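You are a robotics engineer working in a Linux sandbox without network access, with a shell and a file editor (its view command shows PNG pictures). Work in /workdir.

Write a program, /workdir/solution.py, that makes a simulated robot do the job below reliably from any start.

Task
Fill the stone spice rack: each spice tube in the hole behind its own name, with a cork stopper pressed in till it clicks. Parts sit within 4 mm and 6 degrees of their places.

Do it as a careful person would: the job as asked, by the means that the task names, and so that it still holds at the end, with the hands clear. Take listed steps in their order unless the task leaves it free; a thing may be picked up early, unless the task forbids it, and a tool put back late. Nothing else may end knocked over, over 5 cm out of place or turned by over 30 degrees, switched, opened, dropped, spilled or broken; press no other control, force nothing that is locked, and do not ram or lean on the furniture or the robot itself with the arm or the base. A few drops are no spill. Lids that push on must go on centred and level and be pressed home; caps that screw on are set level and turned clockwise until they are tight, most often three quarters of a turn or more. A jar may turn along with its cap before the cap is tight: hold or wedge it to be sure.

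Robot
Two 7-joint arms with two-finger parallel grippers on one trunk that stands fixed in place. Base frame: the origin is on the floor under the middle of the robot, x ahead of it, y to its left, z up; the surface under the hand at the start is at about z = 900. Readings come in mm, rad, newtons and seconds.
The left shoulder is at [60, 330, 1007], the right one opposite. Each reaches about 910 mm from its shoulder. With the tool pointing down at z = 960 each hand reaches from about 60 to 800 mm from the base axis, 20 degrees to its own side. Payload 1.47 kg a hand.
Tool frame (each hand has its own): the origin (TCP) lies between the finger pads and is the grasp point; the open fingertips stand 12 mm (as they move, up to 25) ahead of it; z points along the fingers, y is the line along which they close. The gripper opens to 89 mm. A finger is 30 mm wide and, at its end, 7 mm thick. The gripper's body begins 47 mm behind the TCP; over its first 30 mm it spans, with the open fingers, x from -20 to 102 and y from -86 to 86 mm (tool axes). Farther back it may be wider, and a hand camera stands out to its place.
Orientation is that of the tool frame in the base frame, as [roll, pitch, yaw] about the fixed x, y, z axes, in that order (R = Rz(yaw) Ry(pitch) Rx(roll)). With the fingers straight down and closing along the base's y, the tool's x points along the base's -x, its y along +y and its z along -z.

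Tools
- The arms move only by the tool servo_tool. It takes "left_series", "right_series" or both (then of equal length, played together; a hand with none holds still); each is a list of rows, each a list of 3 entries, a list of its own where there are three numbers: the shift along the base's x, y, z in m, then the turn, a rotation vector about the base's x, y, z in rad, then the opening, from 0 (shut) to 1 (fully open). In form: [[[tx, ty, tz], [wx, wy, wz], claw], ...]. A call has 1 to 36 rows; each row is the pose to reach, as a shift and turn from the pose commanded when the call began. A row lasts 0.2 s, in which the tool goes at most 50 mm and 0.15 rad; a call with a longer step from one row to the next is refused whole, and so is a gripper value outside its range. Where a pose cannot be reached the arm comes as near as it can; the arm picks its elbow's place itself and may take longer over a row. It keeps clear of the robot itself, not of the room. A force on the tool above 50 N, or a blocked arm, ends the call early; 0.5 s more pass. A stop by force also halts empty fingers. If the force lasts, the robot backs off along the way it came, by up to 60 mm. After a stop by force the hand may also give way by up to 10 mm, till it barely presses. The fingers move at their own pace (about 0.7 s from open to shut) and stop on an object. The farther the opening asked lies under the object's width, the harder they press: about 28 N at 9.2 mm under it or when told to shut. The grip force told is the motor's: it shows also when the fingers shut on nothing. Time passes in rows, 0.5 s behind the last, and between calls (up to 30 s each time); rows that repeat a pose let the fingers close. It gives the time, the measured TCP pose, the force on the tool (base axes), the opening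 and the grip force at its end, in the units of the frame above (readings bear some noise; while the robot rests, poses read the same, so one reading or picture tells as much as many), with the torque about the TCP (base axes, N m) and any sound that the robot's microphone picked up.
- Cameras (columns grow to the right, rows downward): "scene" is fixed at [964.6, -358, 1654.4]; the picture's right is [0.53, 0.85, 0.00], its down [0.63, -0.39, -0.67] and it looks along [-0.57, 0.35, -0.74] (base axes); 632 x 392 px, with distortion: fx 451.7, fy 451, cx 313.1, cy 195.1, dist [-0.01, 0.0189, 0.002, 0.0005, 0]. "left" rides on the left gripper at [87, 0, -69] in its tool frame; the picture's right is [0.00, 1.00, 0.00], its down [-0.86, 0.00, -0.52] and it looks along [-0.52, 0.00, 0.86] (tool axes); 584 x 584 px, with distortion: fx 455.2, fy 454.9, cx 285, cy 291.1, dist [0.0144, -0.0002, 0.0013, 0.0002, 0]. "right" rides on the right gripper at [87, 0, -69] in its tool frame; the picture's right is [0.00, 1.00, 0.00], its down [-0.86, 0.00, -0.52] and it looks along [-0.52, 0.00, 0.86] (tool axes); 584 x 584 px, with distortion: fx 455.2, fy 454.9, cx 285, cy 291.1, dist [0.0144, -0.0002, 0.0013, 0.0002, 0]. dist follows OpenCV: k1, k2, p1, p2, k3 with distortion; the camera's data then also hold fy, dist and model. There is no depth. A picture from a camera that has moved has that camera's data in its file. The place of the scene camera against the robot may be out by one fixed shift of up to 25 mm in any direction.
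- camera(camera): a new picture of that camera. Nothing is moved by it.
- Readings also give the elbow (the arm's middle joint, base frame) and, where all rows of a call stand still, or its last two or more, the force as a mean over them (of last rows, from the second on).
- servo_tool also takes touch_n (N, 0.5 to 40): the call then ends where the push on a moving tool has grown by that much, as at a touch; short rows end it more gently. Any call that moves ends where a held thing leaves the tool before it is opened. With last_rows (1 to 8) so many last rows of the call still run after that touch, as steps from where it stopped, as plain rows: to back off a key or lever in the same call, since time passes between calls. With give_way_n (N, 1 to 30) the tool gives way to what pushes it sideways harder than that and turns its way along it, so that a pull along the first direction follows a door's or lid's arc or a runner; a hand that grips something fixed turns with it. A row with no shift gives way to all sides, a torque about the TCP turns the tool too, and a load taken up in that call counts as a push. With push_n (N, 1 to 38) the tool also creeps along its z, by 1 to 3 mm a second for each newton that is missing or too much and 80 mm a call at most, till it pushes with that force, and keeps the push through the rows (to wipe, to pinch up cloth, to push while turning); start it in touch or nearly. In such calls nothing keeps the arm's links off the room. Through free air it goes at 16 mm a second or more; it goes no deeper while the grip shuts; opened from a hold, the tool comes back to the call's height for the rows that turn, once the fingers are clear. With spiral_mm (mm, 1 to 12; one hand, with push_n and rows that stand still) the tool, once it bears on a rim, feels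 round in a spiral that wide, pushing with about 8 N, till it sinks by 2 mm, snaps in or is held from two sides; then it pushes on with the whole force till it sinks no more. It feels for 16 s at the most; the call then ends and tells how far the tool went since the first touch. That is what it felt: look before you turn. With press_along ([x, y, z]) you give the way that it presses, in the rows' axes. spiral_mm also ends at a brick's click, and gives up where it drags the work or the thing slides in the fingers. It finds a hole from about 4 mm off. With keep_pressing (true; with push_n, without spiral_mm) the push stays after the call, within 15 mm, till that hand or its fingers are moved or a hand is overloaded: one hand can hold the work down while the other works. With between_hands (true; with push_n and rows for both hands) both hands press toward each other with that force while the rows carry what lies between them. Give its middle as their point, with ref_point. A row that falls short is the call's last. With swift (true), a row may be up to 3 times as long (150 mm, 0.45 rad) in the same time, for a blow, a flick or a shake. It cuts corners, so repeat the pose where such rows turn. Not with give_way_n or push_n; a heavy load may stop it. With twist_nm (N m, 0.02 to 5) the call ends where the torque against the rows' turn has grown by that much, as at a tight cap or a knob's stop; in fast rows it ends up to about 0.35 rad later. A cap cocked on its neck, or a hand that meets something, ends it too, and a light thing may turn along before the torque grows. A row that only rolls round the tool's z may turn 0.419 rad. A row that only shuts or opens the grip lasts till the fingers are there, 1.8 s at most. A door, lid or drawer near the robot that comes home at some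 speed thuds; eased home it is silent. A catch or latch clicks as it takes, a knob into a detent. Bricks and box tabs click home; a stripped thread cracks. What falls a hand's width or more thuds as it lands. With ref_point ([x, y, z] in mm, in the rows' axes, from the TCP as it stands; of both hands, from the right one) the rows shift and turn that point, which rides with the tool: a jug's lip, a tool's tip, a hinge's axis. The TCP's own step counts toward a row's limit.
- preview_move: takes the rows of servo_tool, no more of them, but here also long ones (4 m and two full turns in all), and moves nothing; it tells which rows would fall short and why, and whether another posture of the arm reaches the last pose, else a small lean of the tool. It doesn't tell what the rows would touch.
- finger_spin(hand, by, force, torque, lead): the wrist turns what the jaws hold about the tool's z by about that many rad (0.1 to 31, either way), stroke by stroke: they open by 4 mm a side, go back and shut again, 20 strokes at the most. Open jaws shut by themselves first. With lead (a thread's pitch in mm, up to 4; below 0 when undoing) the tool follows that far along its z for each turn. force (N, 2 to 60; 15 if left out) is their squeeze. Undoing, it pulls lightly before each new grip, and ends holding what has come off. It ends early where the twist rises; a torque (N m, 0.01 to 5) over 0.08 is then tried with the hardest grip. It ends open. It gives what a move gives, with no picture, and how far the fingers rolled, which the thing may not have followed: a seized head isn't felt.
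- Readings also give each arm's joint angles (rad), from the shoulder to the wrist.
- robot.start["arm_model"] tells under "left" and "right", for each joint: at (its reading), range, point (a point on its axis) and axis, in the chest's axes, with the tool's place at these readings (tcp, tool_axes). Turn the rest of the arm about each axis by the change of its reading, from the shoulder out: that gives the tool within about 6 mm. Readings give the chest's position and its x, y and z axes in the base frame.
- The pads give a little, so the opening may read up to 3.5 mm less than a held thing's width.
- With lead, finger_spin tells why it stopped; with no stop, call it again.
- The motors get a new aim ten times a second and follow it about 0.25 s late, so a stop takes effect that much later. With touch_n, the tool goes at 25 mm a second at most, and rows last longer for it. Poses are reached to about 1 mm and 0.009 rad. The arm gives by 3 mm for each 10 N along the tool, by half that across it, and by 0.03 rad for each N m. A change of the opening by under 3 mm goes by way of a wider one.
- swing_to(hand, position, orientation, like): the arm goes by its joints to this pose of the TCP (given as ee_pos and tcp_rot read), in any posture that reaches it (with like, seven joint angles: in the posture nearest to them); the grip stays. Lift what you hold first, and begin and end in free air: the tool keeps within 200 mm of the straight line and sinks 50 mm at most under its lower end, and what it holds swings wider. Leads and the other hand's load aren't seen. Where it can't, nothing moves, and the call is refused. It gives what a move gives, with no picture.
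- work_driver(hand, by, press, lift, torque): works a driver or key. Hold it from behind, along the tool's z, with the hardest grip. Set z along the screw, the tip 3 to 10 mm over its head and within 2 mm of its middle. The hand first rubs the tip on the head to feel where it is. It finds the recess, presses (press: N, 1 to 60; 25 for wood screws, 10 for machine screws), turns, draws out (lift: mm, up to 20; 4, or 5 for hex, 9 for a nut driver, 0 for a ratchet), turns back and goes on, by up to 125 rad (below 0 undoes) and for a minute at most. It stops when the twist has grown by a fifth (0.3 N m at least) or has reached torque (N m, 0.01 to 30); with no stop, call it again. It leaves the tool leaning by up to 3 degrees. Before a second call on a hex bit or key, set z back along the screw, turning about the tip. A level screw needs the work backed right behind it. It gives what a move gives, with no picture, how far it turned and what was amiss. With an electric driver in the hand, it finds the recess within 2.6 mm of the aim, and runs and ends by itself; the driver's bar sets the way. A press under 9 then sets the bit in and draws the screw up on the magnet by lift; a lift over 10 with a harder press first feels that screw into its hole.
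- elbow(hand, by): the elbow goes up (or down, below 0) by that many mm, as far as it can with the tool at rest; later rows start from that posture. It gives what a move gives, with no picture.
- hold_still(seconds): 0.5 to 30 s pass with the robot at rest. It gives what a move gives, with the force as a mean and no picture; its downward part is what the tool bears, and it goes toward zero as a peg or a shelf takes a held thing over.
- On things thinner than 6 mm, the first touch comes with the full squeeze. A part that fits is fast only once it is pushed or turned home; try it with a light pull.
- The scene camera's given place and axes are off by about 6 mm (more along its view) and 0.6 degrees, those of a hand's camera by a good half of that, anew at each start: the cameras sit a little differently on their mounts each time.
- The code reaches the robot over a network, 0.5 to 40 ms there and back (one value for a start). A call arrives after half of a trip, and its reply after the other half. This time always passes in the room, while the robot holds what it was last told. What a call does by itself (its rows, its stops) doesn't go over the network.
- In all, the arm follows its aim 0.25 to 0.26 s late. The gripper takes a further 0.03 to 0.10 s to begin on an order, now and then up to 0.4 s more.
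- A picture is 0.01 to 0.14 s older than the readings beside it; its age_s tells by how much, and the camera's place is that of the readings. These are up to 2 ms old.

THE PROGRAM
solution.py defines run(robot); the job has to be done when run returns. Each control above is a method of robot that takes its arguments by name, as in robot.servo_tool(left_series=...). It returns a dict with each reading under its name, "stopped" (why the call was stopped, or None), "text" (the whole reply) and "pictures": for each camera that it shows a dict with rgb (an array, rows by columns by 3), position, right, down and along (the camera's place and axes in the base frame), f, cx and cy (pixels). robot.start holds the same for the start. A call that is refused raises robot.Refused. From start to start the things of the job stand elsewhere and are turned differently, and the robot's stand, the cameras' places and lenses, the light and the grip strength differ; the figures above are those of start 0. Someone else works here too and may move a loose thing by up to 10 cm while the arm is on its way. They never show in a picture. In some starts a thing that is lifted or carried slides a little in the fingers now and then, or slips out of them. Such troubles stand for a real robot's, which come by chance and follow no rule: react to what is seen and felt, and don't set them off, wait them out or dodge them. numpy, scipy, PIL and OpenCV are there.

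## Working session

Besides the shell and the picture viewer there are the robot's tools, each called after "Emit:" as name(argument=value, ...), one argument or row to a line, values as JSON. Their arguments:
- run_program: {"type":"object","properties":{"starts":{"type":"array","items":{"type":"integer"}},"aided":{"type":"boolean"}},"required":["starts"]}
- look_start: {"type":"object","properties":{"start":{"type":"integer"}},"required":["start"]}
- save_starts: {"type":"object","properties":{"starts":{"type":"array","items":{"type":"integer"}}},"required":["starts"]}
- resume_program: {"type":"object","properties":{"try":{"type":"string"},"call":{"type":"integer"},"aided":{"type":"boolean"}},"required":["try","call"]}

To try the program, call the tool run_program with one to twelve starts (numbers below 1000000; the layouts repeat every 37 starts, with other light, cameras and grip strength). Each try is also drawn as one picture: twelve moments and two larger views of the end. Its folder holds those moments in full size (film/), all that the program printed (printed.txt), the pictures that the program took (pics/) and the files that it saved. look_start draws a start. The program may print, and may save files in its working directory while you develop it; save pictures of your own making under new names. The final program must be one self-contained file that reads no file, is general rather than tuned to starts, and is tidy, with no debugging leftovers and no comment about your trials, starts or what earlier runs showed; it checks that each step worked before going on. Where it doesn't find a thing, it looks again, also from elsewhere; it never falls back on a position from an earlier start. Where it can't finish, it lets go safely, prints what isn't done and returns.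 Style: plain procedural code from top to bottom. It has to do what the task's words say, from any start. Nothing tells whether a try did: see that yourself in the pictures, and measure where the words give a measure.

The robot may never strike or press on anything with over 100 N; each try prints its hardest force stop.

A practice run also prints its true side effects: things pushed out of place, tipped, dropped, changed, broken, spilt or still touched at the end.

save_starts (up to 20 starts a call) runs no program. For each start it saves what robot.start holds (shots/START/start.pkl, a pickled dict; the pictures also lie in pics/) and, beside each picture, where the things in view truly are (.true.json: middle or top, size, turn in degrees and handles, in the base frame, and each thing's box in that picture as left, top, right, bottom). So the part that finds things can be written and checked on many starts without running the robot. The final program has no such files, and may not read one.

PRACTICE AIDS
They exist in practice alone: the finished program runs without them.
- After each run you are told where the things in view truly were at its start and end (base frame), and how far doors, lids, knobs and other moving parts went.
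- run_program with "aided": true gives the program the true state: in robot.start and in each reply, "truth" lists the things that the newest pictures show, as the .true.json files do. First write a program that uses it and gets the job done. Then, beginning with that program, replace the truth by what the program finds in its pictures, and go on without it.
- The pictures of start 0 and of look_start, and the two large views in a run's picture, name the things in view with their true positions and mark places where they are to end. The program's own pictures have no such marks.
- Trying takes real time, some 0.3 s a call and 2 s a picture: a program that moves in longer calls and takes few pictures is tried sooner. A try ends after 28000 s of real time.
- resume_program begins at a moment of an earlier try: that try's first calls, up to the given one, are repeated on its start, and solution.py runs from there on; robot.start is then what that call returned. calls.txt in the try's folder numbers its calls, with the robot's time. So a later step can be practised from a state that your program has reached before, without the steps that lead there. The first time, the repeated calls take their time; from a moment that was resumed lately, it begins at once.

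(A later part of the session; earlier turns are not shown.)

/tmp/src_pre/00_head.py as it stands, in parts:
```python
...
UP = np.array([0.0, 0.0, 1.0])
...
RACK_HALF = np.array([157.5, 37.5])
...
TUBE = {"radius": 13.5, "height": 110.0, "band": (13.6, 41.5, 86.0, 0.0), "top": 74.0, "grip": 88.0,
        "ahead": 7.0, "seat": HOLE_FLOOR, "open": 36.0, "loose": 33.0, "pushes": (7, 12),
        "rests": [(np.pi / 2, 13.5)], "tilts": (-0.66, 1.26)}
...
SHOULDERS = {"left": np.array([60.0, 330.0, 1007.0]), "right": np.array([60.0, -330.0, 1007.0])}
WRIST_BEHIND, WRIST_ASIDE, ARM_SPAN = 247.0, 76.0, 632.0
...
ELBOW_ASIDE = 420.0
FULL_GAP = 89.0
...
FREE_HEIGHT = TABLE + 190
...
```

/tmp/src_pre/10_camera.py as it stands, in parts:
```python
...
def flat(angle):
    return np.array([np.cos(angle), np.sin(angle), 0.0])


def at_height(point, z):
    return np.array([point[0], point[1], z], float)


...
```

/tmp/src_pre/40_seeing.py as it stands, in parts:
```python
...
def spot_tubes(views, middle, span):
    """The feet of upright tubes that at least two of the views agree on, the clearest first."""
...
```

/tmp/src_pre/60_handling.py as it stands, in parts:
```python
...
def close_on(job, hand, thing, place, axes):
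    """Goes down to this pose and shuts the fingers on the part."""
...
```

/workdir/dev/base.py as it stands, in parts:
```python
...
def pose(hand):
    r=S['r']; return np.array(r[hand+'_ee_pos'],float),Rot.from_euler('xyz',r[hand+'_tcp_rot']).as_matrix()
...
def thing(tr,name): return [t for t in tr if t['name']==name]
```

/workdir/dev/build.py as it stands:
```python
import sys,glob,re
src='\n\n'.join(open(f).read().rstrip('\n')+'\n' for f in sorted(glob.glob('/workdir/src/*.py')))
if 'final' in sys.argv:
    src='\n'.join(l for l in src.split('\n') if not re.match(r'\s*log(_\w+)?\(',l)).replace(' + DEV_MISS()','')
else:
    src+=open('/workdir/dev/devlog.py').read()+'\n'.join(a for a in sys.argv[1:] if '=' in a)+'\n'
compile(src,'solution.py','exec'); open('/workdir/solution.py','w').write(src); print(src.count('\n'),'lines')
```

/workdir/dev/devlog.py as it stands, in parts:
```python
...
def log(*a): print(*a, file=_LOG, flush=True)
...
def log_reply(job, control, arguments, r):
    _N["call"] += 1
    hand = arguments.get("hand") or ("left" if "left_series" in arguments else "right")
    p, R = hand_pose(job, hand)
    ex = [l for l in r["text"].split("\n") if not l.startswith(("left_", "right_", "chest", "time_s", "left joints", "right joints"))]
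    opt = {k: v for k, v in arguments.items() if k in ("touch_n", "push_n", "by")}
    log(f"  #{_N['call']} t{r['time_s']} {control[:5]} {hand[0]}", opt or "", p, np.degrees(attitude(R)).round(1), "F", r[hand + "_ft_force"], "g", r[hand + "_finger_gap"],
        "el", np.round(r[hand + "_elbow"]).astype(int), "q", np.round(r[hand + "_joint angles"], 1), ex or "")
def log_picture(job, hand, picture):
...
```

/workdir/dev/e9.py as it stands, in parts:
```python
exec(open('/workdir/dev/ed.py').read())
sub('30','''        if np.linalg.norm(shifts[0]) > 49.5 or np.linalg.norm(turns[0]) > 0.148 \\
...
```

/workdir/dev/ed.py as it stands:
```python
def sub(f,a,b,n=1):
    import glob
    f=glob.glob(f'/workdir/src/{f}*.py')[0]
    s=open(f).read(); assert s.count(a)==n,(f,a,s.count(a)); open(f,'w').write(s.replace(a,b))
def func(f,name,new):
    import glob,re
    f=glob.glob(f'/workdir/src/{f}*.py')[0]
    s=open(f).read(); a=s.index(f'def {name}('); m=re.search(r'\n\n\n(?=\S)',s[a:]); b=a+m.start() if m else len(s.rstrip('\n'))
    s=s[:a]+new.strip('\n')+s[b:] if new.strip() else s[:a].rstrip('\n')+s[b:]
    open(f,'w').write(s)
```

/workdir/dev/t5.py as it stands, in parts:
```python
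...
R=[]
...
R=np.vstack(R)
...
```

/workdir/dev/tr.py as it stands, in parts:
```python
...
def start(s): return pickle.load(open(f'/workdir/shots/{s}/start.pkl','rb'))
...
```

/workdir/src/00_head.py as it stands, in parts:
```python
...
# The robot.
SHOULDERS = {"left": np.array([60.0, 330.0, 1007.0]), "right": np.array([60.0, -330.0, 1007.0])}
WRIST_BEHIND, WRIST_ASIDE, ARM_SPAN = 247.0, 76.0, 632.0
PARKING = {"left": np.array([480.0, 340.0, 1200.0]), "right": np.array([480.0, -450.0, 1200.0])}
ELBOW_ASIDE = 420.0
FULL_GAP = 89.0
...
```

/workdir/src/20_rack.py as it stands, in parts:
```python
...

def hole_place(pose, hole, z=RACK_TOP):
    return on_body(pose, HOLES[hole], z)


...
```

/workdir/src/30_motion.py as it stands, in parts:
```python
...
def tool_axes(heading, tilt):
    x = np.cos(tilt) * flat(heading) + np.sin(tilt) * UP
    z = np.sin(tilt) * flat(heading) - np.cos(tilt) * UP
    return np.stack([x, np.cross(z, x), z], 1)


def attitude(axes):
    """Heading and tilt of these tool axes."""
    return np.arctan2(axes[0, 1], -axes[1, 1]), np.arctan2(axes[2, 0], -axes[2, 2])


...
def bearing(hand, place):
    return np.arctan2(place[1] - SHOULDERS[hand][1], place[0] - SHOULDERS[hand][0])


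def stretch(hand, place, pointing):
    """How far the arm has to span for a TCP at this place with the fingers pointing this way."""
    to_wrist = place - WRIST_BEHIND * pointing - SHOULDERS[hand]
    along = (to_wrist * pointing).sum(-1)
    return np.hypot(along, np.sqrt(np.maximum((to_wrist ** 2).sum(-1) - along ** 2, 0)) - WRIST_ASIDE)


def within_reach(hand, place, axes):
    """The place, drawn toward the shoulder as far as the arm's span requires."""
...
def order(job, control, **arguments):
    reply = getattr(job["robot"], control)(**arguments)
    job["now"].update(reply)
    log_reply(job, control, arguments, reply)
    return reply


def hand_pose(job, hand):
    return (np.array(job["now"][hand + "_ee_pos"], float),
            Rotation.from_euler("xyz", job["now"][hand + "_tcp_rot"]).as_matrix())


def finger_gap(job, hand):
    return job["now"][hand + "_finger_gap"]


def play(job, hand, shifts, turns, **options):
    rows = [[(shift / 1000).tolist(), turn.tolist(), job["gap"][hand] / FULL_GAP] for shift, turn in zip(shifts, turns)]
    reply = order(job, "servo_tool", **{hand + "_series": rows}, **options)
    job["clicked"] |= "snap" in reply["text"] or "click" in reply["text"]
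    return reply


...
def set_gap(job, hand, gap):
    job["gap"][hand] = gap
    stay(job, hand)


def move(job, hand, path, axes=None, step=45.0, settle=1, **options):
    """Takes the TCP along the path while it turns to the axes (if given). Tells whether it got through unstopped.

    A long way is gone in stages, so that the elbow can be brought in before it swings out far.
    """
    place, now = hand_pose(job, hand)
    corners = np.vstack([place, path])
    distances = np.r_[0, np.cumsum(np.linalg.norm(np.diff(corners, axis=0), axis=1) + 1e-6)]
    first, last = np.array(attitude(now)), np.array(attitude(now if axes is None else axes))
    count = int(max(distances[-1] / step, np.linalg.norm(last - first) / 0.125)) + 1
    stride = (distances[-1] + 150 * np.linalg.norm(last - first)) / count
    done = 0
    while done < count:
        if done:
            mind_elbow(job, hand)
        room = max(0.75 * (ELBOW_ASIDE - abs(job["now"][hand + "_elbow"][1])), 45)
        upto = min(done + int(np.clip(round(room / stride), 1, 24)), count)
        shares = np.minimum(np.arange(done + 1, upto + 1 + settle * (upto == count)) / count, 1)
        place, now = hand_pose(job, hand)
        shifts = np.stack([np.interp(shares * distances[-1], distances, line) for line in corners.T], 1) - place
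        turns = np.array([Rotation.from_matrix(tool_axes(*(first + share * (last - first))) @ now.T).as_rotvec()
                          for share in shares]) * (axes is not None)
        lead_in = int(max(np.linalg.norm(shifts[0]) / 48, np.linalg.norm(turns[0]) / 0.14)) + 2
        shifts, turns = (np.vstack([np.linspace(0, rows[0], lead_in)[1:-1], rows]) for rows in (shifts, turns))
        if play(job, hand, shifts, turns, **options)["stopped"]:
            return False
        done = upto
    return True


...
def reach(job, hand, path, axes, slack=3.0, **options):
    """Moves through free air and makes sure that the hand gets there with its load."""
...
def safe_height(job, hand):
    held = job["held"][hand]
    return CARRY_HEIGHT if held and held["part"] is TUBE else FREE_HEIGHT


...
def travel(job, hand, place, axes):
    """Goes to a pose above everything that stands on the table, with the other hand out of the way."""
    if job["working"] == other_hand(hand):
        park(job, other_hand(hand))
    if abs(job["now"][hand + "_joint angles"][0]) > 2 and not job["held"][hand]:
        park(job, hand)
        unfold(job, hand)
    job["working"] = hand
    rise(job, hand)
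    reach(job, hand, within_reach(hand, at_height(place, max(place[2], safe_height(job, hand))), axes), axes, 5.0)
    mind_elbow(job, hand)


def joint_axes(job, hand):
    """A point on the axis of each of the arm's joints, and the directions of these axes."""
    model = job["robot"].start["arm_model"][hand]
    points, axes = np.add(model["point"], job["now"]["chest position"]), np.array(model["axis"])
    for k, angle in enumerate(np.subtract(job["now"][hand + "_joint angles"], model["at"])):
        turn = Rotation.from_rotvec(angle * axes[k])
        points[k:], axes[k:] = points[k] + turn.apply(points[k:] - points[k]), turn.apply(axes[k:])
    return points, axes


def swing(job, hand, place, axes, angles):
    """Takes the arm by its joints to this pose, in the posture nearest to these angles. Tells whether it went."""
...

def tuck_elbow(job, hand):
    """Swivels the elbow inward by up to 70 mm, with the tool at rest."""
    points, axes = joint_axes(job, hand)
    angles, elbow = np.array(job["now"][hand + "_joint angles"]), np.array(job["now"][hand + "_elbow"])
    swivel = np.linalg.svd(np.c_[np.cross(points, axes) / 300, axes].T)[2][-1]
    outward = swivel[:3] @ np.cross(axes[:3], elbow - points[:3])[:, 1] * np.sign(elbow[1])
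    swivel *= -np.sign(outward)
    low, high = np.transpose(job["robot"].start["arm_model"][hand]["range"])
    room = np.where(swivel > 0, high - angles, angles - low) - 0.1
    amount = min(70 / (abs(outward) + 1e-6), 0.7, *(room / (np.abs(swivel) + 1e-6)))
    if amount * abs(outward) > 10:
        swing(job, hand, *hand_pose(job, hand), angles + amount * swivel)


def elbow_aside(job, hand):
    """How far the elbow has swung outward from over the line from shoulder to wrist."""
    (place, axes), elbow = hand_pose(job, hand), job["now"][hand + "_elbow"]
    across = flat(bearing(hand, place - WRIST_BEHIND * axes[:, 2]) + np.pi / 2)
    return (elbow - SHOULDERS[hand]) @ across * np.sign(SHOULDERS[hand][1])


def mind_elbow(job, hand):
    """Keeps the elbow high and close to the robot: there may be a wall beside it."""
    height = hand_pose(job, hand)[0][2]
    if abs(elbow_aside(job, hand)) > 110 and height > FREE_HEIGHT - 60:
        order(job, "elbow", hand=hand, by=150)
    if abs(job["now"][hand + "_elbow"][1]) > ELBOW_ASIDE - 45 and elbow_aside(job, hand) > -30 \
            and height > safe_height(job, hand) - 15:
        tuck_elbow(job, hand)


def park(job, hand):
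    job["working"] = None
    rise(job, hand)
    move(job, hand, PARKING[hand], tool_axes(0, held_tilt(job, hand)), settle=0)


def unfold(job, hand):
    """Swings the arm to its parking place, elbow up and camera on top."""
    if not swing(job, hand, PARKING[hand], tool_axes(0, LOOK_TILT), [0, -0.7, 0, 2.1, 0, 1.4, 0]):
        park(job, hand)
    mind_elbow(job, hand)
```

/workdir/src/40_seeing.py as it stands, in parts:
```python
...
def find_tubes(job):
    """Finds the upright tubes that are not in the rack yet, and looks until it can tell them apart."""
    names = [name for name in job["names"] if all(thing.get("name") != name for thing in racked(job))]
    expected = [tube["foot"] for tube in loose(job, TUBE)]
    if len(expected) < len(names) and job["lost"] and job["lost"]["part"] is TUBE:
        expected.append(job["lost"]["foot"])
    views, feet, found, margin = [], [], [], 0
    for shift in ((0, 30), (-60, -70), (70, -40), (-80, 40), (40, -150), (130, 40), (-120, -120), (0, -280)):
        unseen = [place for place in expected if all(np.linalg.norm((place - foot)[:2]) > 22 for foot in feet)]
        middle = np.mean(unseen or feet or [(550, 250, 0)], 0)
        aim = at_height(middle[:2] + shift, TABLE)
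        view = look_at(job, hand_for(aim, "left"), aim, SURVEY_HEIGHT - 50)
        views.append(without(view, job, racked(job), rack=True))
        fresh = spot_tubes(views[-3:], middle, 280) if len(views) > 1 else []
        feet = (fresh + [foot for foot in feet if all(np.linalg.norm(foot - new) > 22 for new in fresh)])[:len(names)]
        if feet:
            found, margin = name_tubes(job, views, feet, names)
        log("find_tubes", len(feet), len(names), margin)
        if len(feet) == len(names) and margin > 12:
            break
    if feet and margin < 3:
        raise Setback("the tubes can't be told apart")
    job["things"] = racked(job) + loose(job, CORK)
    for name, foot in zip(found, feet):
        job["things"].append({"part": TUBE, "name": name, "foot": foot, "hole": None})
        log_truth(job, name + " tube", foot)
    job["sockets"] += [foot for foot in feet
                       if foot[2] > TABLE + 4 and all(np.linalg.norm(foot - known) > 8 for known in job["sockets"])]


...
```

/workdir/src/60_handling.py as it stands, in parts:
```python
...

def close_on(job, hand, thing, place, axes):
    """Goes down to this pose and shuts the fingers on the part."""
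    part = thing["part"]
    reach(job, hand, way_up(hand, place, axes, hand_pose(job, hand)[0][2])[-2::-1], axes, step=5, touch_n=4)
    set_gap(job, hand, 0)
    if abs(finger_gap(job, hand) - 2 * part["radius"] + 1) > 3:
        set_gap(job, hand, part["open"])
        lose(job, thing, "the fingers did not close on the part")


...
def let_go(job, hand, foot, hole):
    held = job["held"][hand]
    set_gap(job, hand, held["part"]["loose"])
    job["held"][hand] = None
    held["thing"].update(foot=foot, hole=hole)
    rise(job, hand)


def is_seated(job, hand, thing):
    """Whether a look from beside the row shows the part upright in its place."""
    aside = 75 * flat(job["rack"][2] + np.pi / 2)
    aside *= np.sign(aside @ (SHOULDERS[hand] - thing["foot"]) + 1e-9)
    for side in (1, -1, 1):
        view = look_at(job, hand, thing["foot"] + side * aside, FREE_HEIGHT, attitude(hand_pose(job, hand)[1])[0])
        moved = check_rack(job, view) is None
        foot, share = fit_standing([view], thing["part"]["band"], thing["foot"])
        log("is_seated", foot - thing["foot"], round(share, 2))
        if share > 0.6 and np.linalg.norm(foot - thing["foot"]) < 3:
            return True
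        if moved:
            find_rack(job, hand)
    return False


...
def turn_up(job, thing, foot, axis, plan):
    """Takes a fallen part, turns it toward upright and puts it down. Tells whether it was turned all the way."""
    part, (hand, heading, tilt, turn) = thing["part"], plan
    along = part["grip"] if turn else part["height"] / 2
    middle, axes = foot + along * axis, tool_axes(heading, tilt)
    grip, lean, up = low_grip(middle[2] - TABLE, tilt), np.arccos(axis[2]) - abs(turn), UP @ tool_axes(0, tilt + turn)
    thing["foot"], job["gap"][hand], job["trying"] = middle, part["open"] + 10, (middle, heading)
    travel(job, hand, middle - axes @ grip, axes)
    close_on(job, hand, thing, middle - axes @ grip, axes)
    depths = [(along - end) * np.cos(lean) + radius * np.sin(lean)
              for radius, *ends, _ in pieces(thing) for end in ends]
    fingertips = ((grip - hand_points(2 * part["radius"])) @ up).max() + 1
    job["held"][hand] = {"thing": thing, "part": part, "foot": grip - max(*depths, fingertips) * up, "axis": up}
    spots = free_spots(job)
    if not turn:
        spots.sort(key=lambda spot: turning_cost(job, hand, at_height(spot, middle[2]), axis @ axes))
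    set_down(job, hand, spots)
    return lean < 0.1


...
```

```bash
cd /workdir && cat > /tmp/e2.py <<'E'
exec(open('dev/ed.py').read())
sub('30','''    reach(job, hand, within_reach(hand, at_height(place, max(place[2], safe_height(job, hand))), axes), axes, 5.0)
''','''    (start, before), goal = hand_pose(job, hand), at_height(place, max(place[2], safe_height(job, hand)))
    goal = within_reach(hand, goal, axes)
    for share in (0.25, 0.5, 0.75):
        between = start + share * (goal - start)
        turned = tool_axes(*np.average([attitude(before), attitude(axes)], 0, (1 - share, share)))
        if stretch(hand, between, turned[:, 2]) > ARM_SPAN + 3:
            move(job, hand, within_reach(hand, between, turned), turned, settle=0)
    reach(job, hand, goal, axes, 5.0)
''')
sub('60','def close_on(job, hand, thing, place, axes):\n    """Goes down to this pose and shuts the fingers on the part."""','def close_on(job, hand, thing, place, axes, askew=False):\n    """Goes down to this pose and shuts the fingers on the part, which is wider if it is taken askew."""')
sub('60','''    if abs(finger_gap(job, hand) - 2 * part["radius"] + 1) > 3:
        set_gap(job, hand, part["open"])''','''    if not -4 < finger_gap(job, hand) - 2 * part["radius"] < (9 if askew else 2):
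        set_gap(job, hand, max(part["open"], finger_gap(job, hand) + 6))''')
sub('60','close_on(job, hand, thing, middle - axes @ grip, axes)','close_on(job, hand, thing, middle - axes @ grip, axes, askew=not turn)')
sub('60','set_gap(job, hand, held["part"]["loose"])','set_gap(job, hand, max(held["part"]["loose"], finger_gap(job, hand) + 5))')
sub('60','np.linalg.norm(foot - thing["foot"]) < 3:','np.linalg.norm(foot - thing["foot"]) < 2.4:')
sub('20','''def hole_place(''','''def off_rack(pose, place):
    """How far a place lies outside the rack as seen from above."""
    local = (place - at_height(pose, 0)) @ np.transpose([flat(pose[2]), flat(pose[2] + np.pi / 2)])
    return np.linalg.norm(np.maximum(np.abs(local) - RACK_HALF, 0))


def hole_place(''')
sub('40','''        fresh = spot_tubes(views[-3:], middle, 280) if len(views) > 1 else []
''','''        fresh = spot_tubes(views[-3:], middle, 280) if len(views) > 1 else []
        fresh = [foot for foot in fresh if off_rack(job["rack"], foot) > TUBE["radius"] - 2]
''')
E
python /tmp/e2.py; cat /tmp/t39.out | wc -l; grep -h "is_seated" runs/01[678]*/log.txt | python -c "
import sys,re,numpy as np
A=np.array([[float(x) for x in re.findall(r'-?\d+\.?\d*',l)] for l in sys.stdin]); d=np.linalg.norm(A[:,:3],axis=1)
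ok=(A[:,3]>0.6)&(d<3); print(len(A),ok.sum(),np.sort(d[ok])[-12:].round(1),np.sort(A[ok,3])[:12])"
```

```text
1
557 503 [1.7 1.7 1.8 1.8 1.8 1.8 1.8 1.9 1.9 2.7 2.9 2.9] [0.61 0.61 0.61 0.63 0.64 0.69 0.73 0.74 0.74 0.75 0.76 0.77]
```

```bash
cd /workdir && cat > dev/elbow_run.py <<'E'
def run(robot):
    job = {"robot": robot, "now": dict(robot.start), "working": None, "clicked": False,
           "gap": dict.fromkeys(SHOULDERS, FULL_GAP), "held": dict.fromkeys(SHOULDERS)}
    for hand in ("right", "left"):
        unfold(job, hand)
    rng = np.random.default_rng(int(robot.start["left_ee_pos"][0]))
    P = [(446,128,9,29),(464,260,-40,24),(657,-229,-42,43),(500,140,-45,43),None,(394,-43,-49,25),(351,54,-49,31),None,(700,100,-66,25),(457,128,-66,31),None,(456,-104,22,31),None,(676,40,110,-24),None,(393,153,-26,25),(391,260,-26,31),None]
    P += [(rng.uniform(380,720), rng.uniform(-150,350), rng.uniform(-70,60), rng.uniform(10,45)) if k % 4 else None for k in range(1, 25)]
    for p in P:
        try:
            if p is None: park(job, "left")
            else: travel(job, "left", np.array([p[0], p[1], 1110.0]), tool_axes(*np.radians(p[2:])))
        except Setback as e: log("SETBACK", e)
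E
python dev/build.py "$(cat dev/elbow_run.py)"
```

```text
1982 lines
```

Emit:
run_program(
  starts=[4,304],
  aided=true,
)

```text
start 4: the program ran to its end; ended at 253 s after 225 calls; force stops 0; side effects: none; picture: runs/019_start4/film.png
truly, at the start (base frame, mm): stone spice rack middle [546.0, -72.0, 919.0], turned 18.0 degrees; cinnamon tube middle [414.0, 125.0, 963.0], turned -113.0 degrees; cloves tube middle [471.0, 102.0, 963.0], turned -88.0 degrees; star anise tube middle [413.0, 173.0, 963.0], turned -63.0 degrees; cardamom tube middle [468.0, 198.0, 963.0], turned -113.0 degrees; orange peel tube middle [416.0, 77.0, 963.0], turned -88.0 degrees; allspice tube middle [470.0, 150.0, 963.0], turned -63.0 degrees; ginger tube middle [473.0, 55.0, 963.0], turned -113.0 degrees; cork stopper middle [415.0, -336.0, 913.0], turned -36.0 degrees; cork stopper middle [490.0, -293.0, 913.0], turned -63.0 degrees; cork stopper middle [463.0, -499.0, 913.0], turned -65.0 degrees; cork stopper middle [408.0, -283.0, 913.0], turned -92.0 degrees; cork stopper middle [373.0, -430.0, 913.0], turned -64.0 degrees; cork stopper middle [574.0, -333.0, 913.0], turned -115.0 degrees; cork stopper middle [453.0, -401.0, 913.0], turned -111.0 degrees; tube carrier middle [442.0, 126.0, 915.0], turned -88.0 degrees
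truly, at the end (base frame, mm): stone spice rack middle [546.0, -72.0, 919.0], turned 18.0 degrees; cinnamon tube middle [414.0, 125.0, 963.0], turned -113.0 degrees; cloves tube middle [471.0, 102.0, 963.0], turned -88.0 degrees; star anise tube middle [413.0, 173.0, 963.0], turned -63.0 degrees; cardamom tube middle [468.0, 198.0, 963.0], turned -113.0 degrees; orange peel tube middle [416.0, 77.0, 963.0], turned -88.0 degrees; allspice tube middle [470.0, 150.0, 963.0], turned -63.0 degrees; ginger tube middle [473.0, 55.0, 963.0], turned -113.0 degrees; cork stopper middle [415.0, -336.0, 913.0], turned -36.0 degrees; cork stopper middle [490.0, -293.0, 913.0], turned -63.0 degrees; cork stopper middle [463.0, -499.0, 913.0], turned -65.0 degrees; cork stopper middle [408.0, -283.0, 913.0], turned -92.0 degrees; cork stopper middle [373.0, -430.0, 913.0], turned -64.0 degrees; cork stopper middle [574.0, -333.0, 913.0], turned -115.0 degrees; cork stopper middle [453.0, -401.0, 913.0], turned -111.0 degrees; steel stock pot middle [670.0, -603.0, 976.0], turned 0.0 degrees

start 304: the program ran to its end; ended at 237 s after 234 calls; force stops 0; side effects: none; picture: runs/019_start304/film.png
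truly, at the start (base frame, mm): stone spice rack middle [713.0, -72.0, 919.0], turned -2.0 degrees; cinnamon tube middle [513.0, 82.0, 963.0], turned -116.0 degrees; cloves tube middle [569.0, 58.0, 963.0], turned -91.0 degrees; star anise tube middle [514.0, 130.0, 963.0], turned -66.0 degrees; cardamom tube middle [570.0, 154.0, 963.0], turned -116.0 degrees; orange peel tube middle [513.0, 34.0, 963.0], turned -91.0 degrees; allspice tube middle [569.0, 106.0, 963.0], turned -66.0 degrees; ginger tube middle [568.0, 10.0, 963.0], turned -116.0 degrees; cork stopper middle [494.0, -258.0, 913.0], turned -56.0 degrees; cork stopper middle [525.0, -357.0, 913.0], turned 1.0 degrees; cork stopper middle [474.0, -462.0, 913.0], turned -69.0 degrees; cork stopper middle [570.0, -229.0, 913.0], turned -68.0 degrees; cork stopper middle [558.0, -420.0, 913.0], turned -62.0 degrees; cork stopper middle [580.0, -354.0, 913.0], turned -45.0 degrees; cork stopper middle [736.0, -275.0, 913.0], turned -111.0 degrees; tube carrier middle [541.0, 82.0, 915.0], turned -91.0 degrees
truly, at the end (base frame, mm): stone spice rack middle [713.0, -72.0, 919.0], turned -2.0 degrees; cinnamon tube middle [513.0, 82.0, 963.0], turned -116.0 degrees; cloves tube middle [569.0, 58.0, 963.0], turned -91.0 degrees; star anise tube middle [514.0, 130.0, 963.0], turned -66.0 degrees; cardamom tube middle [570.0, 154.0, 963.0], turned -116.0 degrees; orange peel tube middle [513.0, 34.0, 963.0], turned -91.0 degrees; allspice tube middle [569.0, 106.0, 963.0], turned -66.0 degrees; ginger tube middle [568.0, 10.0, 963.0], turned -116.0 degrees; cork stopper middle [494.0, -258.0, 913.0], turned -56.0 degrees; cork stopper middle [525.0, -357.0, 913.0], turned 1.0 degrees; cork stopper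 middle [474.0, -462.0, 913.0], turned -69.0 degrees; cork stopper middle [570.0, -229.0, 913.0], turned -68.0 degrees; cork stopper middle [558.0, -420.0, 913.0], turned -62.0 degrees; cork stopper middle [580.0, -354.0, 913.0], turned -45.0 degrees; cork stopper middle [736.0, -275.0, 913.0], turned -111.0 degrees; tube carrier middle [541.0, 82.0, 915.0], turned -91.0 degrees
```

```bash
cd /workdir && grep -c leant runs/019*/log.txt; grep -h SETBACK runs/019*/log.txt; cat > /tmp/t6.py <<'E'
import glob,re,numpy as np,sys
for run in sys.argv[1:]:
    f=f'runs/{run}/log.txt'; R=[]
    for i,l in enumerate(open(f)):
        m=re.match(r'  #(\d+) t([\d.]+) (\w+) l .*?(\[[^]]*\]) (\[[^]]*\]) F .* g ([\d.]+) el \[([^]]*)\] q \[([^]]*)\](.*)',l)
        if m: R.append((int(m[1]),float(m[2]),m[3],np.array(m[4][1:-1].split(),float),np.array(m[7].split(),int),np.array(m[8].split(),float),m[9]))
    print(run,'top y',sorted(r[4][1] for r in R)[-8:],'min',min(r[4][1] for r in R), 'swings',sum(r[2]=='swing' for r in R))
    for a,b in list(zip(R,R[1:]))[:90]:
        if b[2]=='swing': print(b[0],round(b[1]-a[1],1),(b[3]-a[3]).round(1),a[4],b[4],a[5][:3],(b[5]-a[5]).round(1),b[6][:60])
E
python /tmp/t6.py 019_start4 019_start304; python /tmp/t5.py 019_start4 019_start304
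```

```text
runs/019_start304/log.txt:0
runs/019_start4/log.txt:10
SETBACK the left hand was held up on its way
019_start4 top y [np.int64(424), np.int64(425), np.int64(425), np.int64(425), np.int64(426), np.int64(428), np.int64(437), np.int64(438)] min 174 swings 22
9 1.2 [0.1 0.1 0.1] [ -38  375 1285] [ -60  310 1278] [ 0.4 -0.6 -0. ] [-0.4  0.   0.3  0.   0.3  0.  -0.2]  
019_start304 top y [np.int64(372), np.int64(373), np.int64(374), np.int64(379), np.int64(381), np.int64(383), np.int64(389), np.int64(390)] min 168 swings 5
9 1.2 [-0.4  0.  -0.3] [ -30  381 1289] [ -55  318 1281] [ 0.5 -0.5 -0. ] [-0.4 -0.1  0.3  0.   0.3  0.  -0.2]  
019_start4
    178 servo [ 433  274 1135] [31 37] 89.0 [ -49  426 1268] aside 32 b -28 -2.5 0.7 3.
    179 servo [ 422  259 1122] [38 38] 89.0 [ -37  423 1272] aside 21 b -34 -2.4 0.6 3.
    180 servo [ 414  246 1111] [44 40] 89.0 [ -22  416 1280] aside 15 b -38 -2.4 0.6 3.1
    181 servo [ 422  258 1123] [38 39] 89.0 [ -20  437 1273] aside 42 b -34 -2.3 0.6 2.9
    182 servo [ 424  260 1126] [37 38] 89.0 [ -21  438 1273] aside 44 b -34 -2.3 0.6 2.9
    183 swing [ 480  340 1200] [ 0 31] 89.0 [ -49  285 1282] aside -41 b 2 -0.3 -0.6 0.2
019_start304
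    143 servo [ 562   96 1110] [46 13] 88.3 [ 158  264 1284] aside -6 b -30 0.7 0.2 -0.2
    144 servo [ 539  167 1134] [33 18] 88.3 [  96  315 1303] aside 2 b -26 0.6 -0. -0.2
    145 servo [ 528  199 1148] [26 21] 88.3 [  69  339 1305] aside 11 b -23 0.6 -0.2 -0.2
    146 servo [ 514  234 1160] [19 23] 88.3 [  37  366 1301] aside 26 b -19 0.7 -0.3 -0.3
    147 servo [ 504  273 1176] [14 26] 88.3 [  10  390 1294] aside 46 b -13 0.7 -0.4 -0.3
    148 swing [ 503  272 1177] [14 26] 88.3 [  -6  334 1298] aside -11 b -13 0.1 -0.4 0.1
```

```bash
cd /workdir && python - <<'E'
import re
for l in open('runs/019_start4/log.txt'):
    m=re.match(r'  #(\d+) t([\d.]+) (\w+) l .*?(\[[^]]*\]) (\[[^]]*\]) F .* g ([\d.]+) el \[([^]]*)\] q \[([^]]*)\](.*)',l)
    if m and (150<int(m[1])<184): print(m[1],m[3],' '.join(m[4].split()),' '.join(m[5].split()),m[7],'|',' '.join(m[8].split()),m[9][:50])
E
python - <<'E'
import re,numpy as np
R=[]
for l in open('/workdir/runs/019_start4/log.txt'):
    m=re.match(r'  #(\d+) t([\d.]+) (\w+) l .*?(\[[^]]*\]) (\[[^]]*\]) F .* g ([\d.]+) el \[([^]]*)\] q \[([^]]*)\](.*)',l)
    if m: R.append((int(m[1]),m[3],np.array(m[7].split(),int),np.array(m[8].split(),float)))
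print([(b[0],int(a[2][1]),int(b[2][1]),a[3][2].item()) for a,b in zip(R,R[1:]) if b[1]=='swing'])
E
```

```text
151 servo [ 565.7 262.3 1109.9] [-3.3 34.6]   30  388 1296 | -2.5 0.4 2.7 2.2 -0.4 0.7 0.4  
152 swing [ 565.7 262.6 1109.7] [-3.3 34.5]   23  368 1302 | -2.6 0.3 2.8 2.2 -0.3 0.7 0.3  
153 servo [ 576.1 289.2 1109.8] [-9. 38.2]   23  386 1299 | -2.5 0.4 2.6 2.2 -0.2 0.6 0.1  
154 swing [ 576.2 289.2 1110.2] [-9.1 38.2]   26  398 1291 | -2.4 0.4 2.6 2.2 -0.3 0.6 0.1  
155 servo [ 587.1 316.4 1110.4] [-14.5 41.5]   29  416 1289 | -2.3 0.4 2.4 2.2 -0.3 0.5 -0.1  
156 swing [ 587.4 316.3 1110.6] [-14.5 41.5]   26  382 1300 | -2.6 0.3 2.6 2.2 -0. 0.5 -0.2  
157 servo [ 596.1 347. 1109.1] [-20.3 44.8]   30  405 1293 | -2.4 0.4 2.4 2.2 0.1 0.5 -0.5  
158 swing [ 596. 346.4 1109.5] [-20.3 44.8]   30  377 1300 | -2.7 0.3 2.6 2.2 0.3 0.5 -0.7  
159 servo [ 567.4 345.4 1130.9] [-15.1 41.5]    2  383 1293 | -2.7 0.4 2.7 2.2 0.1 0.6 -0.4  
160 swing [ 567.6 345.6 1130.7] [-15.2 41.4]    2  394 1291 | -2.6 0.4 2.6 2.2 -0. 0.6 -0.3  
161 servo [ 536.9 343.2 1155.3] [-9.9 38. ]  -20  407 1281 | -2.6 0.5 2.7 2.2 -0.2 0.7 -0.  
162 swing [ 537. 343.4 1154.9] [-9.7 37.8]  -19  423 1280 | -2.5 0.6 2.6 2.2 -0.3 0.8 0.  
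163 servo [ 511.7 338. 1173.2] [-5.8 35. ]  -29  412 1277 | -2.6 0.6 2.7 2.2 -0.3 0.9 0.1  ['the left forearm leant on something, up to 53 N
164 servo [ 490.5 338.7 1191.9] [-1.9 32.7]  -40  425 1272 | -2.5 0.6 2.7 2.1 -0.4 1.1 0.2  ['the left forearm leant on something, up to 24 N
165 swing [ 493.2 338.2 1188.8] [-2. 31.7]  -36  413 1276 | -2.6 0.6 2.7 2.1 -0.3 1. 0.2  ['the left forearm leant on something, up to 44 N
166 swing [ 493.4 338.4 1188.1] [-2. 31.7]  -34  422 1273 | -2.5 0.6 2.7 2.1 -0.3 1.1 0.2  ['the left forearm leant on something, up to 14 N
167 servo [ 494.8 338.7 1187.2] [-2. 31.7]  -38  410 1275 | -2.6 0.6 2.7 2.1 -0.3 1. 0.2  ['the left forearm leant on something, up to 34 N
168 servo [ 479.2 339.6 1200. ] [-0.1 31.1]  -40  422 1270 | -2.6 0.6 2.7 2.1 -0.4 1.1 0.3  ['hardest press of base, trunk or arm so far: 53 
169 swing [ 480.8 342.8 1196.5] [-2.4 29. ]  -35  424 1273 | -2.5 0.6 2.7 2.1 -0.4 1.2 0.2  ['the left forearm leant on something, up to 18 N
170 swing [ 481.6 344. 1194.9] [-2.4 29. ]  -37  415 1275 | -2.6 0.6 2.7 2.1 -0.3 1.1 0.2  ['the left forearm leant on something, up to 47 N
171 servo [ 471.4 330.4 1183.4] [ 4.3 30.6]  -47  424 1269 | -2.6 0.7 2.8 2.1 -0.4 1.1 0.4  ['hardest press of base, trunk or arm so far: 53 
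172 swing [ 471.8 330.4 1182.8] [ 4.2 30.5]  -50  417 1270 | -2.6 0.6 2.8 2.2 -0.4 1.1 0.4  ['the left forearm leant on something, up to 18 N
173 servo [ 461.6 316.3 1170. ] [10.8 32.3]  -59  416 1265 | -2.6 0.7 2.9 2.2 -0.5 1.1 0.6  ['hardest press of base, trunk or arm so far: 53 
174 swing [ 461.9 316.7 1169.8] [10.8 32.3]  -55  424 1266 | -2.6 0.7 2.8 2.2 -0.5 1.1 0.6  ['hardest press of base, trunk or arm so far: 53 
175 servo [ 451.7 302.2 1158.8] [17.9 33.7]  -58  425 1266 | -2.5 0.7 2.9 2.3 -0.6 1.1 0.8  ['hardest press of base, trunk or arm so far: 53 
176 swing [ 451.4 302.4 1158.7] [17.8 33.7]  -57  425 1263 | -2.5 0.7 2.9 2.3 -0.6 1.1 0.8  ['hardest press of base, trunk or arm so far: 53 
177 servo [ 443.1 287.6 1145.8] [24.6 35.3]  -55  428 1265 | -2.5 0.7 2.9 2.3 -0.6 1.2 1.  ['hardest press of base, trunk or arm so far: 53 
178 servo [ 433. 273.8 1135.3] [31. 36.9]  -49  426 1268 | -2.5 0.7 3. 2.3 -0.7 1.2 1.2  ['hardest press of base, trunk or arm so far: 53 
179 servo [ 422.5 259.3 1121.5] [37.8 38.5]  -37  423 1272 | -2.4 0.6 3. 2.3 -0.7 1.3 1.4  ['hardest press of base, trunk or arm so far: 53 
180 servo [ 413.5 245.5 1110.6] [44.3 39.7]  -22  416 1280 | -2.4 0.6 3.1 2.3 -0.8 1.4 1.6  ['hardest press of base, trunk or arm so far: 53 
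181 servo [ 422. 258.2 1122.9] [38. 38.6]  -20  437 1273 | -2.3 0.6 2.9 2.3 -0.8 1.4 1.5  ['hardest press of base, trunk or arm so far: 53 
182 servo [ 424. 259.9 1125.5] [37.1 38.5]  -21  438 1273 | -2.3 0.6 2.9 2.3 -0.8 1.4 1.5  ['the left forearm leant on something, up to 18 N
183 swing [ 479.6 340.4 1200.1] [-0.1 31.1]  -49  285 1282 | -0.3 -0.6 0.2 2.1 0.2 1.1 -0.2  ['the left forearm leant on something, up to 11 N
[(9, 375, 310, -0.0), (122, 378, 309, -0.1), (144, 401, 371, 2.0), (146, 403, 371, 2.2), (148, 403, 372, 2.4), (150, 389, 368, 2.6), (152, 388, 368, 2.7), (154, 386, 398, 2.6), (156, 416, 382, 2.4), (158, 405, 377, 2.4), (160, 383, 394, 2.7), (162, 407, 423, 2.7), (165, 425, 413, 2.7), (166, 413, 422, 2.7), (169, 422, 424, 2.7), (170, 424, 415, 2.7), (172, 424, 417, 2.8), (174, 416, 424, 2.9), (176, 425, 425, 2.9), (183, 438, 285, 2.9), (214, 394, 320, -0.1)]
```

```bash
cd /workdir && cat > /tmp/t7.py <<'E'
import glob,re,numpy as np,sys,pickle
from scipy.spatial.transform import Rotation as Ro
M=pickle.load(open('shots/4/start.pkl','rb'))['arm_model']
def fk(h,q):
    m=M[h]; P=np.vstack([m['point'],m['tcp']])+[0,0,1007]; A=np.vstack([m['axis'],m['tool_axes']]).astype(float)
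    for k,a in enumerate(q-np.array(m['at'])):
        R=Ro.from_rotvec(a*A[k]); P[k:]=P[k]+R.apply(P[k:]-P[k]); A[k:]=R.apply(A[k:])
    return P,A
def ik(h,q,P0,A0):
    q=q.copy()
    for _ in range(30):
        P,A=fk(h,q); e=np.r_[(P0[7]-P[7])/1000,Ro.from_matrix(A0[7:].T@A[7:]).as_rotvec()*0.3]
        J=np.c_[np.cross(A[:7],P[7]-P[:7])/1000,A[:7]*0.3].T; q+=J.T@np.linalg.solve(J@J.T+1e-4*np.eye(6),e)
    return q
if __name__=='__main__':
  out=[]
  for d in sorted(glob.glob('runs/01[6789]*')):
    last={'l':0,'r':0}
    for l in open(d+'/log.txt'):
        m=re.match(r'  #(\d+) t([\d.]+) (\w+) ([lr]) .*?(\[[^]]*\]) (\[[^]]*\]) F .* g ([\d.]+) el \[([^]]*)\] q \[([^]]*)\](.*)',l)
        if not m: continue
        q=np.array(m[9].split(),float); z=float(m[5][1:-1].split()[2]); h={'l':'left','r':'right'}[m[4]]
        if z<1075: continue
        if abs(q[2])>0.8 and last[m[4]]<=0.8:
            P,A=fk(h,q); b=np.arctan2(*(P[4]-P[0])[1::-1]); like=np.r_[-b,q[1]*np.cos(q[2]),0,q[3:]]; t=ik(h,like,P,A)
            T=np.array([fk(h,q+s*(t-q))[0][7]-P[7] for s in np.linspace(0,1,9)])
            out.append((T[:,2].min(),np.linalg.norm(T,axis=1).max(),m[4],q[:3],t[:3].round(1)))
        last[m[4]]=abs(q[2])
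  print(len(out)); out.sort(key=lambda x:x[0])
  print(np.percentile([o[0] for o in out],[0,1,5,20,50]),np.percentile([o[1] for o in out],[50,80,95,99,100]))
  for o in out[:14]: print(round(o[0]),round(o[1]),*o[2:])
E
python /tmp/t7.py; cat /tmp/t39.out | wc -l
```

```text
168
[-586.8772131  -453.11255017  -38.57644581  -15.70226646   -4.29127957] [  14.02152527   20.65166658  505.30018957 1128.33745457 1287.75031358]
-587 785 r [-0.2 -0.1  0.9] [ 23.6 -24.4  25.3]
-492 882 r [-0.6 -0.1  1.3] [-12.3  26.6  11.9]
-434 1069 r [0.1 0.2 0.9] [16.6 -8.3 25. ]
-433 1248 r [-0.2  0.3  1. ] [-12.5  -6.1   6.9]
-411 890 r [-0.2  0.   0.9] [ 1.2  1.8 -2.7]
-382 1288 r [-0.1 -0.1  1. ] [ -8.6  -0.9 -24.1]
-235 726 r [-0.   0.4  0.9] [-8.5 11.8 -7.4]
-70 70 l [-0.7  0.5  1.4] [0.4 0.1 0.2]
-46 47 l [-0.8  0.3  1.4] [0.4 0.1 0.1]
-24 24 l [-0.3  0.4  1. ] [0.4 0.3 0.1]
-22 24 l [-0.3  0.5  0.9] [0.2 0.4 0.2]
-22 24 l [-0.3  0.5  0.9] [0.2 0.4 0.2]
-21 22 l [-0.4  0.2  1.2] [0.6 0.1 0. ]
-20 22 l [-0.4  0.2  1.2] [0.6 0.1 0. ]
204
```

```bash
cd /workdir && cat > /tmp/e3.py <<'E'
exec(open('dev/ed.py').read())
func('30','joint_axes','')
func('30','tuck_elbow','')
func('30','elbow_aside','''def arm_bearing(job, hand):
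    """The way from the shoulder to the wrist, seen from above."""
    place, axes = hand_pose(job, hand)
    return bearing(hand, place - WRIST_BEHIND * axes[:, 2])


def elbow_aside(job, hand):
    """How far the elbow has swung outward from over the line from shoulder to wrist."""
    outward = flat(arm_bearing(job, hand) + SIDES[hand] * np.pi / 2)
    return (job["now"][hand + "_elbow"] - SHOULDERS[hand]) @ outward


def tuck_elbow(job, hand):
    """Untwists the shoulder and puts the elbow just inside that line; for a wide swing the hand goes up first."""
    (place, axes), angles = hand_pose(job, hand), job["now"][hand + "_joint angles"]
    lean, lift = angles[1] * np.cos(angles[2]), np.outer((0.5, 1), 50 * UP)
    inward, wide = 0.35 * np.sign(lean), abs(angles[2]) > 1
    if wide:
        play(job, hand, lift, 0 * lift)
    swing(job, hand, *hand_pose(job, hand), [inward - SIDES[hand] * arm_bearing(job, hand), lean, -inward, *angles[3:]])
    if wide:
        play(job, hand, -lift, 0 * lift)
''')
func('30','mind_elbow','''def mind_elbow(job, hand):
    """Keeps the elbow high and close to the robot, since there may be a wall beside it."""
    place, axes = hand_pose(job, hand)
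    if abs(elbow_aside(job, hand)) > 110 and place[2] > FREE_HEIGHT - 60:
        order(job, "elbow", hand=hand, by=150)
    far_out = abs(job["now"][hand + "_elbow"][1]) > ELBOW_ASIDE - 45 and elbow_aside(job, hand) > -20
    if (far_out or abs(job["now"][hand + "_joint angles"][2]) > 1) and place[2] > safe_height(job, hand) - 15 \\
            and stretch(hand, place + 50 * UP, axes[:, 2]) < ARM_SPAN - 25:
        tuck_elbow(job, hand)
''')
sub('30','    (place, axes), angles = hand_pose(job, hand), job["now"][hand + "_joint angles"]\n    lean','    angles = job["now"][hand + "_joint angles"]\n    lean')
sub('00','SHOULDERS = {','SIDES = {"left": 1, "right": -1}\nSHOULDERS = {')
sub('00','ELBOW_ASIDE = 420.0','ELBOW_ASIDE = 410.0')
E
python /tmp/e3.py
python - <<'E'
s=open('/workdir/dev/elbow_run.py').read()
s=s[:s.index('    for p in P:')]+'''    for hand, side in SIDES.items():
      for p in P:
        try:
            if p is None: park(job, hand)
            else: travel(job, hand, np.array([p[0], side*p[1], 1110.0]), tool_axes(side*np.radians(p[2]), np.radians(p[3])))
        except Setback as e: log("SETBACK", e)
'''
open('/workdir/dev/elbow_run.py','w').write(s)
E
sed -i 's/np.round(r\[hand + "_joint angles"\], 1)/np.round(r[hand + "_joint angles"], 2)/' dev/devlog.py
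python dev/build.py "$(cat dev/elbow_run.py)"; cat /tmp/t39.out | tail -203 | awk '{print $(NF-4), $(NF-3), $(NF-2)}' | tr '\n' ';' | cut -c1-6000
```

```text
1978 lines
e312.7 t-1>90 0.17+0.00;e465.0 t-1>90 0.02+0.32;e135.4 t-1>73 0.25+0.17;e200.7 t-1>90 0.19+0.29;e164.4 t-1>73 0.13+0.45;e323.3 t-1>90 0.32+0.31;e225.9 t-1>90 0.16+0.50;e267.1 t-1>90 0.23+0.44;e75.9 t-1>90 0.15+0.52;e187.7 t-1>73 0.42+0.26;e114.8 t-1>90 0.10+0.58;e320.9 t-1>90 0.45+0.24;e115.6 t-1>90 0.25+0.44;e201.8 t-1>90 0.45+0.25;e115.7 t-1>90 0.21+0.56;e262.5 t-1>90 0.46+0.35;e53.4 t-1>90 0.33+0.54;e68.0 t-1>0 0.49+0.42;e271.4 t-1>90 0.52+0.39;e463.0 t-1>73 0.40+0.52;e57.0 t-1>90 0.33+0.60;e67.5 t-1>73 0.50+0.44;e263.8 t-1>90 0.46+0.48;e51.9 t-1>73 0.42+0.52;e330.6 t-1>90 0.49+0.45;e570.3 t-1>90 0.41+0.54;e552.1 t-1>90 0.40+0.58;e643.4 t-1>90 0.30+0.70;e328.7 t-1>90 0.48+0.54;e328.9 t-1>90 0.50+0.59;e556.4 t-1>90 0.48+0.63;e556.0 t-1>90 0.46+0.68;e556.6 t-1>90 0.47+0.71;e534.1 t-1>90 0.48+0.72;e555.7 t-1>90 0.47+0.76;e0.8 t0>0 0.62+0.74;e0.6 t0>0 0.75+0.70;e0.5 t0>0 0.89+0.63;e0.7 t0>0 0.87+0.65;e1.1 t0>0 0.84+0.70;e0.9 t0>0 0.84+0.72;e1.1 t0>0 0.90+0.66;e0.3 t0>0 0.94+0.63;e0.8 t0>0 0.91+0.66;e0.7 t0>0 0.89+0.68;e0.7 t0>0 0.89+0.68;e1.0 t0>0 0.92+0.65;e0.4 t0>0 0.88+0.70;e1.1 t0>0 0.91+0.67;e0.3 t0>0 0.88+0.70;e0.3 t0>0 0.88+0.71;e0.9 t0>0 0.93+0.66;e0.9 t0>0 0.88+0.72;e0.6 t0>0 0.85+0.75;e0.7 t0>0 0.87+0.74;e1.6 t0>0 0.89+0.72;e1.1 t0>0 0.89+0.72;e0.4 t0>0 0.89+0.73;e1.0 t0>0 0.90+0.72;e0.6 t0>0 0.90+0.73;e0.6 t0>0 0.93+0.71;e0.5 t0>0 0.92+0.73;e0.3 t0>0 0.91+0.74;e0.7 t0>0 0.89+0.76;e0.9 t0>0 0.91+0.74;e0.8 t0>0 0.92+0.74;e0.4 t0>0 0.92+0.74;e1.0 t0>0 0.88+0.79;e0.9 t0>0 0.93+0.75;e1.2 t0>0 0.90+0.78;e0.3 t0>0 0.93+0.75;e0.4 t0>0 0.89+0.79;e0.9 t0>0 0.91+0.77;e0.7 t0>0 0.91+0.77;e1.1 t0>0 0.93+0.76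;e0.4 t0>0 0.93+0.76;e0.8 t0>0 0.92+0.77;e0.2 t0>0 0.93+0.76;e1.3 t0>0 0.93+0.78;e0.8 t0>0 0.93+0.79;e0.4 t0>0 0.93+0.79;e1.1 t0>0 0.91+0.82;e0.9 t0>0 0.94+0.80;e1.4 t0>0 0.91+0.83;e0.4 t0>0 0.94+0.82;e1.7 t73>73 0.66+0.48;e1.4 t73>73 0.77+0.37;e0.6 t73>73 0.76+0.39;e0.6 t73>73 0.72+0.43;e0.3 t73>73 0.70+0.47;e1.0 t73>73 0.79+0.39;e0.2 t73>73 0.77+0.42;e1.5 t73>73 0.79+0.40;e2.5 t73>73 0.69+0.50;e0.7 t73>73 0.72+0.48;e0.3 t73>73 0.71+0.49;e1.4 t73>73 0.77+0.44;e1.7 t73>73 0.78+0.43;e0.5 t73>73 0.77+0.45;e0.4 t73>73 0.78+0.44;e0.9 t73>73 0.72+0.51;e0.7 t73>73 0.79+0.45;e1.0 t73>73 0.78+0.46;e0.8 t73>73 0.79+0.45;e0.7 t73>73 0.83+0.42;e1.4 t73>73 0.80+0.46;e1.0 t73>73 0.78+0.48;e0.9 t73>73 0.86+0.42;e0.9 t73>73 0.80+0.48;e0.8 t73>73 0.80+0.49;e0.7 t73>73 0.82+0.47;e0.9 t73>73 0.82+0.48;e0.2 t73>73 0.84+0.46;e0.6 t73>73 0.84+0.46;e0.2 t73>73 0.84+0.47;e1.2 t73>73 0.83+0.48;e1.1 t73>73 0.79+0.52;e2.0 t73>73 0.86+0.45;e1.7 t73>73 0.82+0.50;e1.1 t73>73 0.80+0.52;e0.2 t73>73 0.83+0.50;e0.6 t73>73 0.79+0.54;e1.4 t73>73 0.86+0.47;e1.3 t73>73 0.82+0.52;e1.0 t73>73 0.80+0.54;e1.2 t73>73 0.81+0.54;e0.9 t73>73 0.83+0.52;e1.8 t73>73 0.88+0.48;e0.7 t73>73 0.84+0.52;e0.6 t73>73 0.83+0.54;e0.9 t73>73 0.79+0.58;e1.1 t73>73 0.82+0.56;e0.2 t73>73 0.88+0.50;e0.5 t73>73 0.87+0.51;e0.6 t73>73 0.81+0.57;e1.2 t73>73 0.87+0.51;e1.5 t73>73 0.83+0.55;e0.3 t73>73 0.81+0.58;e0.5 t73>73 0.85+0.54;e0.4 t73>73 0.88+0.51;e1.2 t73>73 0.87+0.52;e1.0 t73>73 0.80+0.60;e1.3 t73>73 0.82+0.58;e0.8 t73>73 0.79+0.61;e0.9 t73>73 0.85+0.55;e1.2 t73>73 0.88+0.52;e0.2 t73>73 0.84+0.57;e1.2 t73>73 0.86+0.55;e0.4 t73>73 0.86+0.55;e0.5 t73>73 0.88+0.53;e0.5 t73>73 0.88+0.53;e1.0 t73>73 0.80+0.62;e0.4 t73>73 0.85+0.58;e0.6 t73>73 0.88+0.55;e0.8 t73>73 0.87+0.56;e0.4 t73>73 0.89+0.54;e1.5 t73>73 0.88+0.55;e1.7 t73>73 0.88+0.55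;e0.6 t73>73 0.80+0.64;e0.5 t73>73 0.87+0.58;e0.3 t73>73 0.85+0.61;e0.7 t73>73 0.88+0.58;e0.8 t73>73 0.90+0.57;e1.8 t73>73 0.90+0.57;e0.6 t73>73 0.85+0.62;e1.1 t73>73 0.90+0.57;e0.4 t73>73 0.87+0.61;e1.0 t73>73 0.88+0.63;e0.9 t73>73 0.92+0.60;e0.9 t73>73 0.87+0.66;e1.0 t73>73 0.91+0.66;e1.8 t84>73 0.83+0.40;e13.4 t90>90 0.69+0.48;e1.1 t90>90 0.75+0.49;e2.4 t90>73 0.88+0.39;e1.8 t90>73 0.84+0.43;e0.6 t180>180 0.78+0.45;e1.4 t180>180 0.58+0.69;e1.8 t180>180 0.78+0.52;e1.3 t180>180 0.60+0.71;e1.3 t180>180 0.71+0.60;e0.5 t180>180 0.77+0.58;e1.3 t180>180 0.60+0.77;e0.6 t180>180 0.75+0.63;e0.6 t180>180 0.74+0.65;e0.8 t180>180 0.73+0.66;e1.3 t180>180 0.60+0.80;e0.7 t180>180 0.74+0.70;e0.7 t180>180 0.77+0.71;e0.4 t180>180 0.72+0.76;e1.2 t180>180 0.73+0.76;e1.1 t180>180 0.73+0.77;e1.2 t180>180 0.81+0.72;e1.2 t180>180 0.79+0.75;e1.6 t180>180 0.82+0.72;e0.0 t180>180 0.75+0.81;e1.2 t180>180 0.78+0.78;e0.6 t180>180 0.77+0.80;e0.9 t180>180 0.77+0.82;e0.5 t180>180 0.77+0.84;e0.4 t180>180 0.80+0.84;e1.3 t180>180 0.78+0.87;e0.8 t180>180 0.80+0.91;
```

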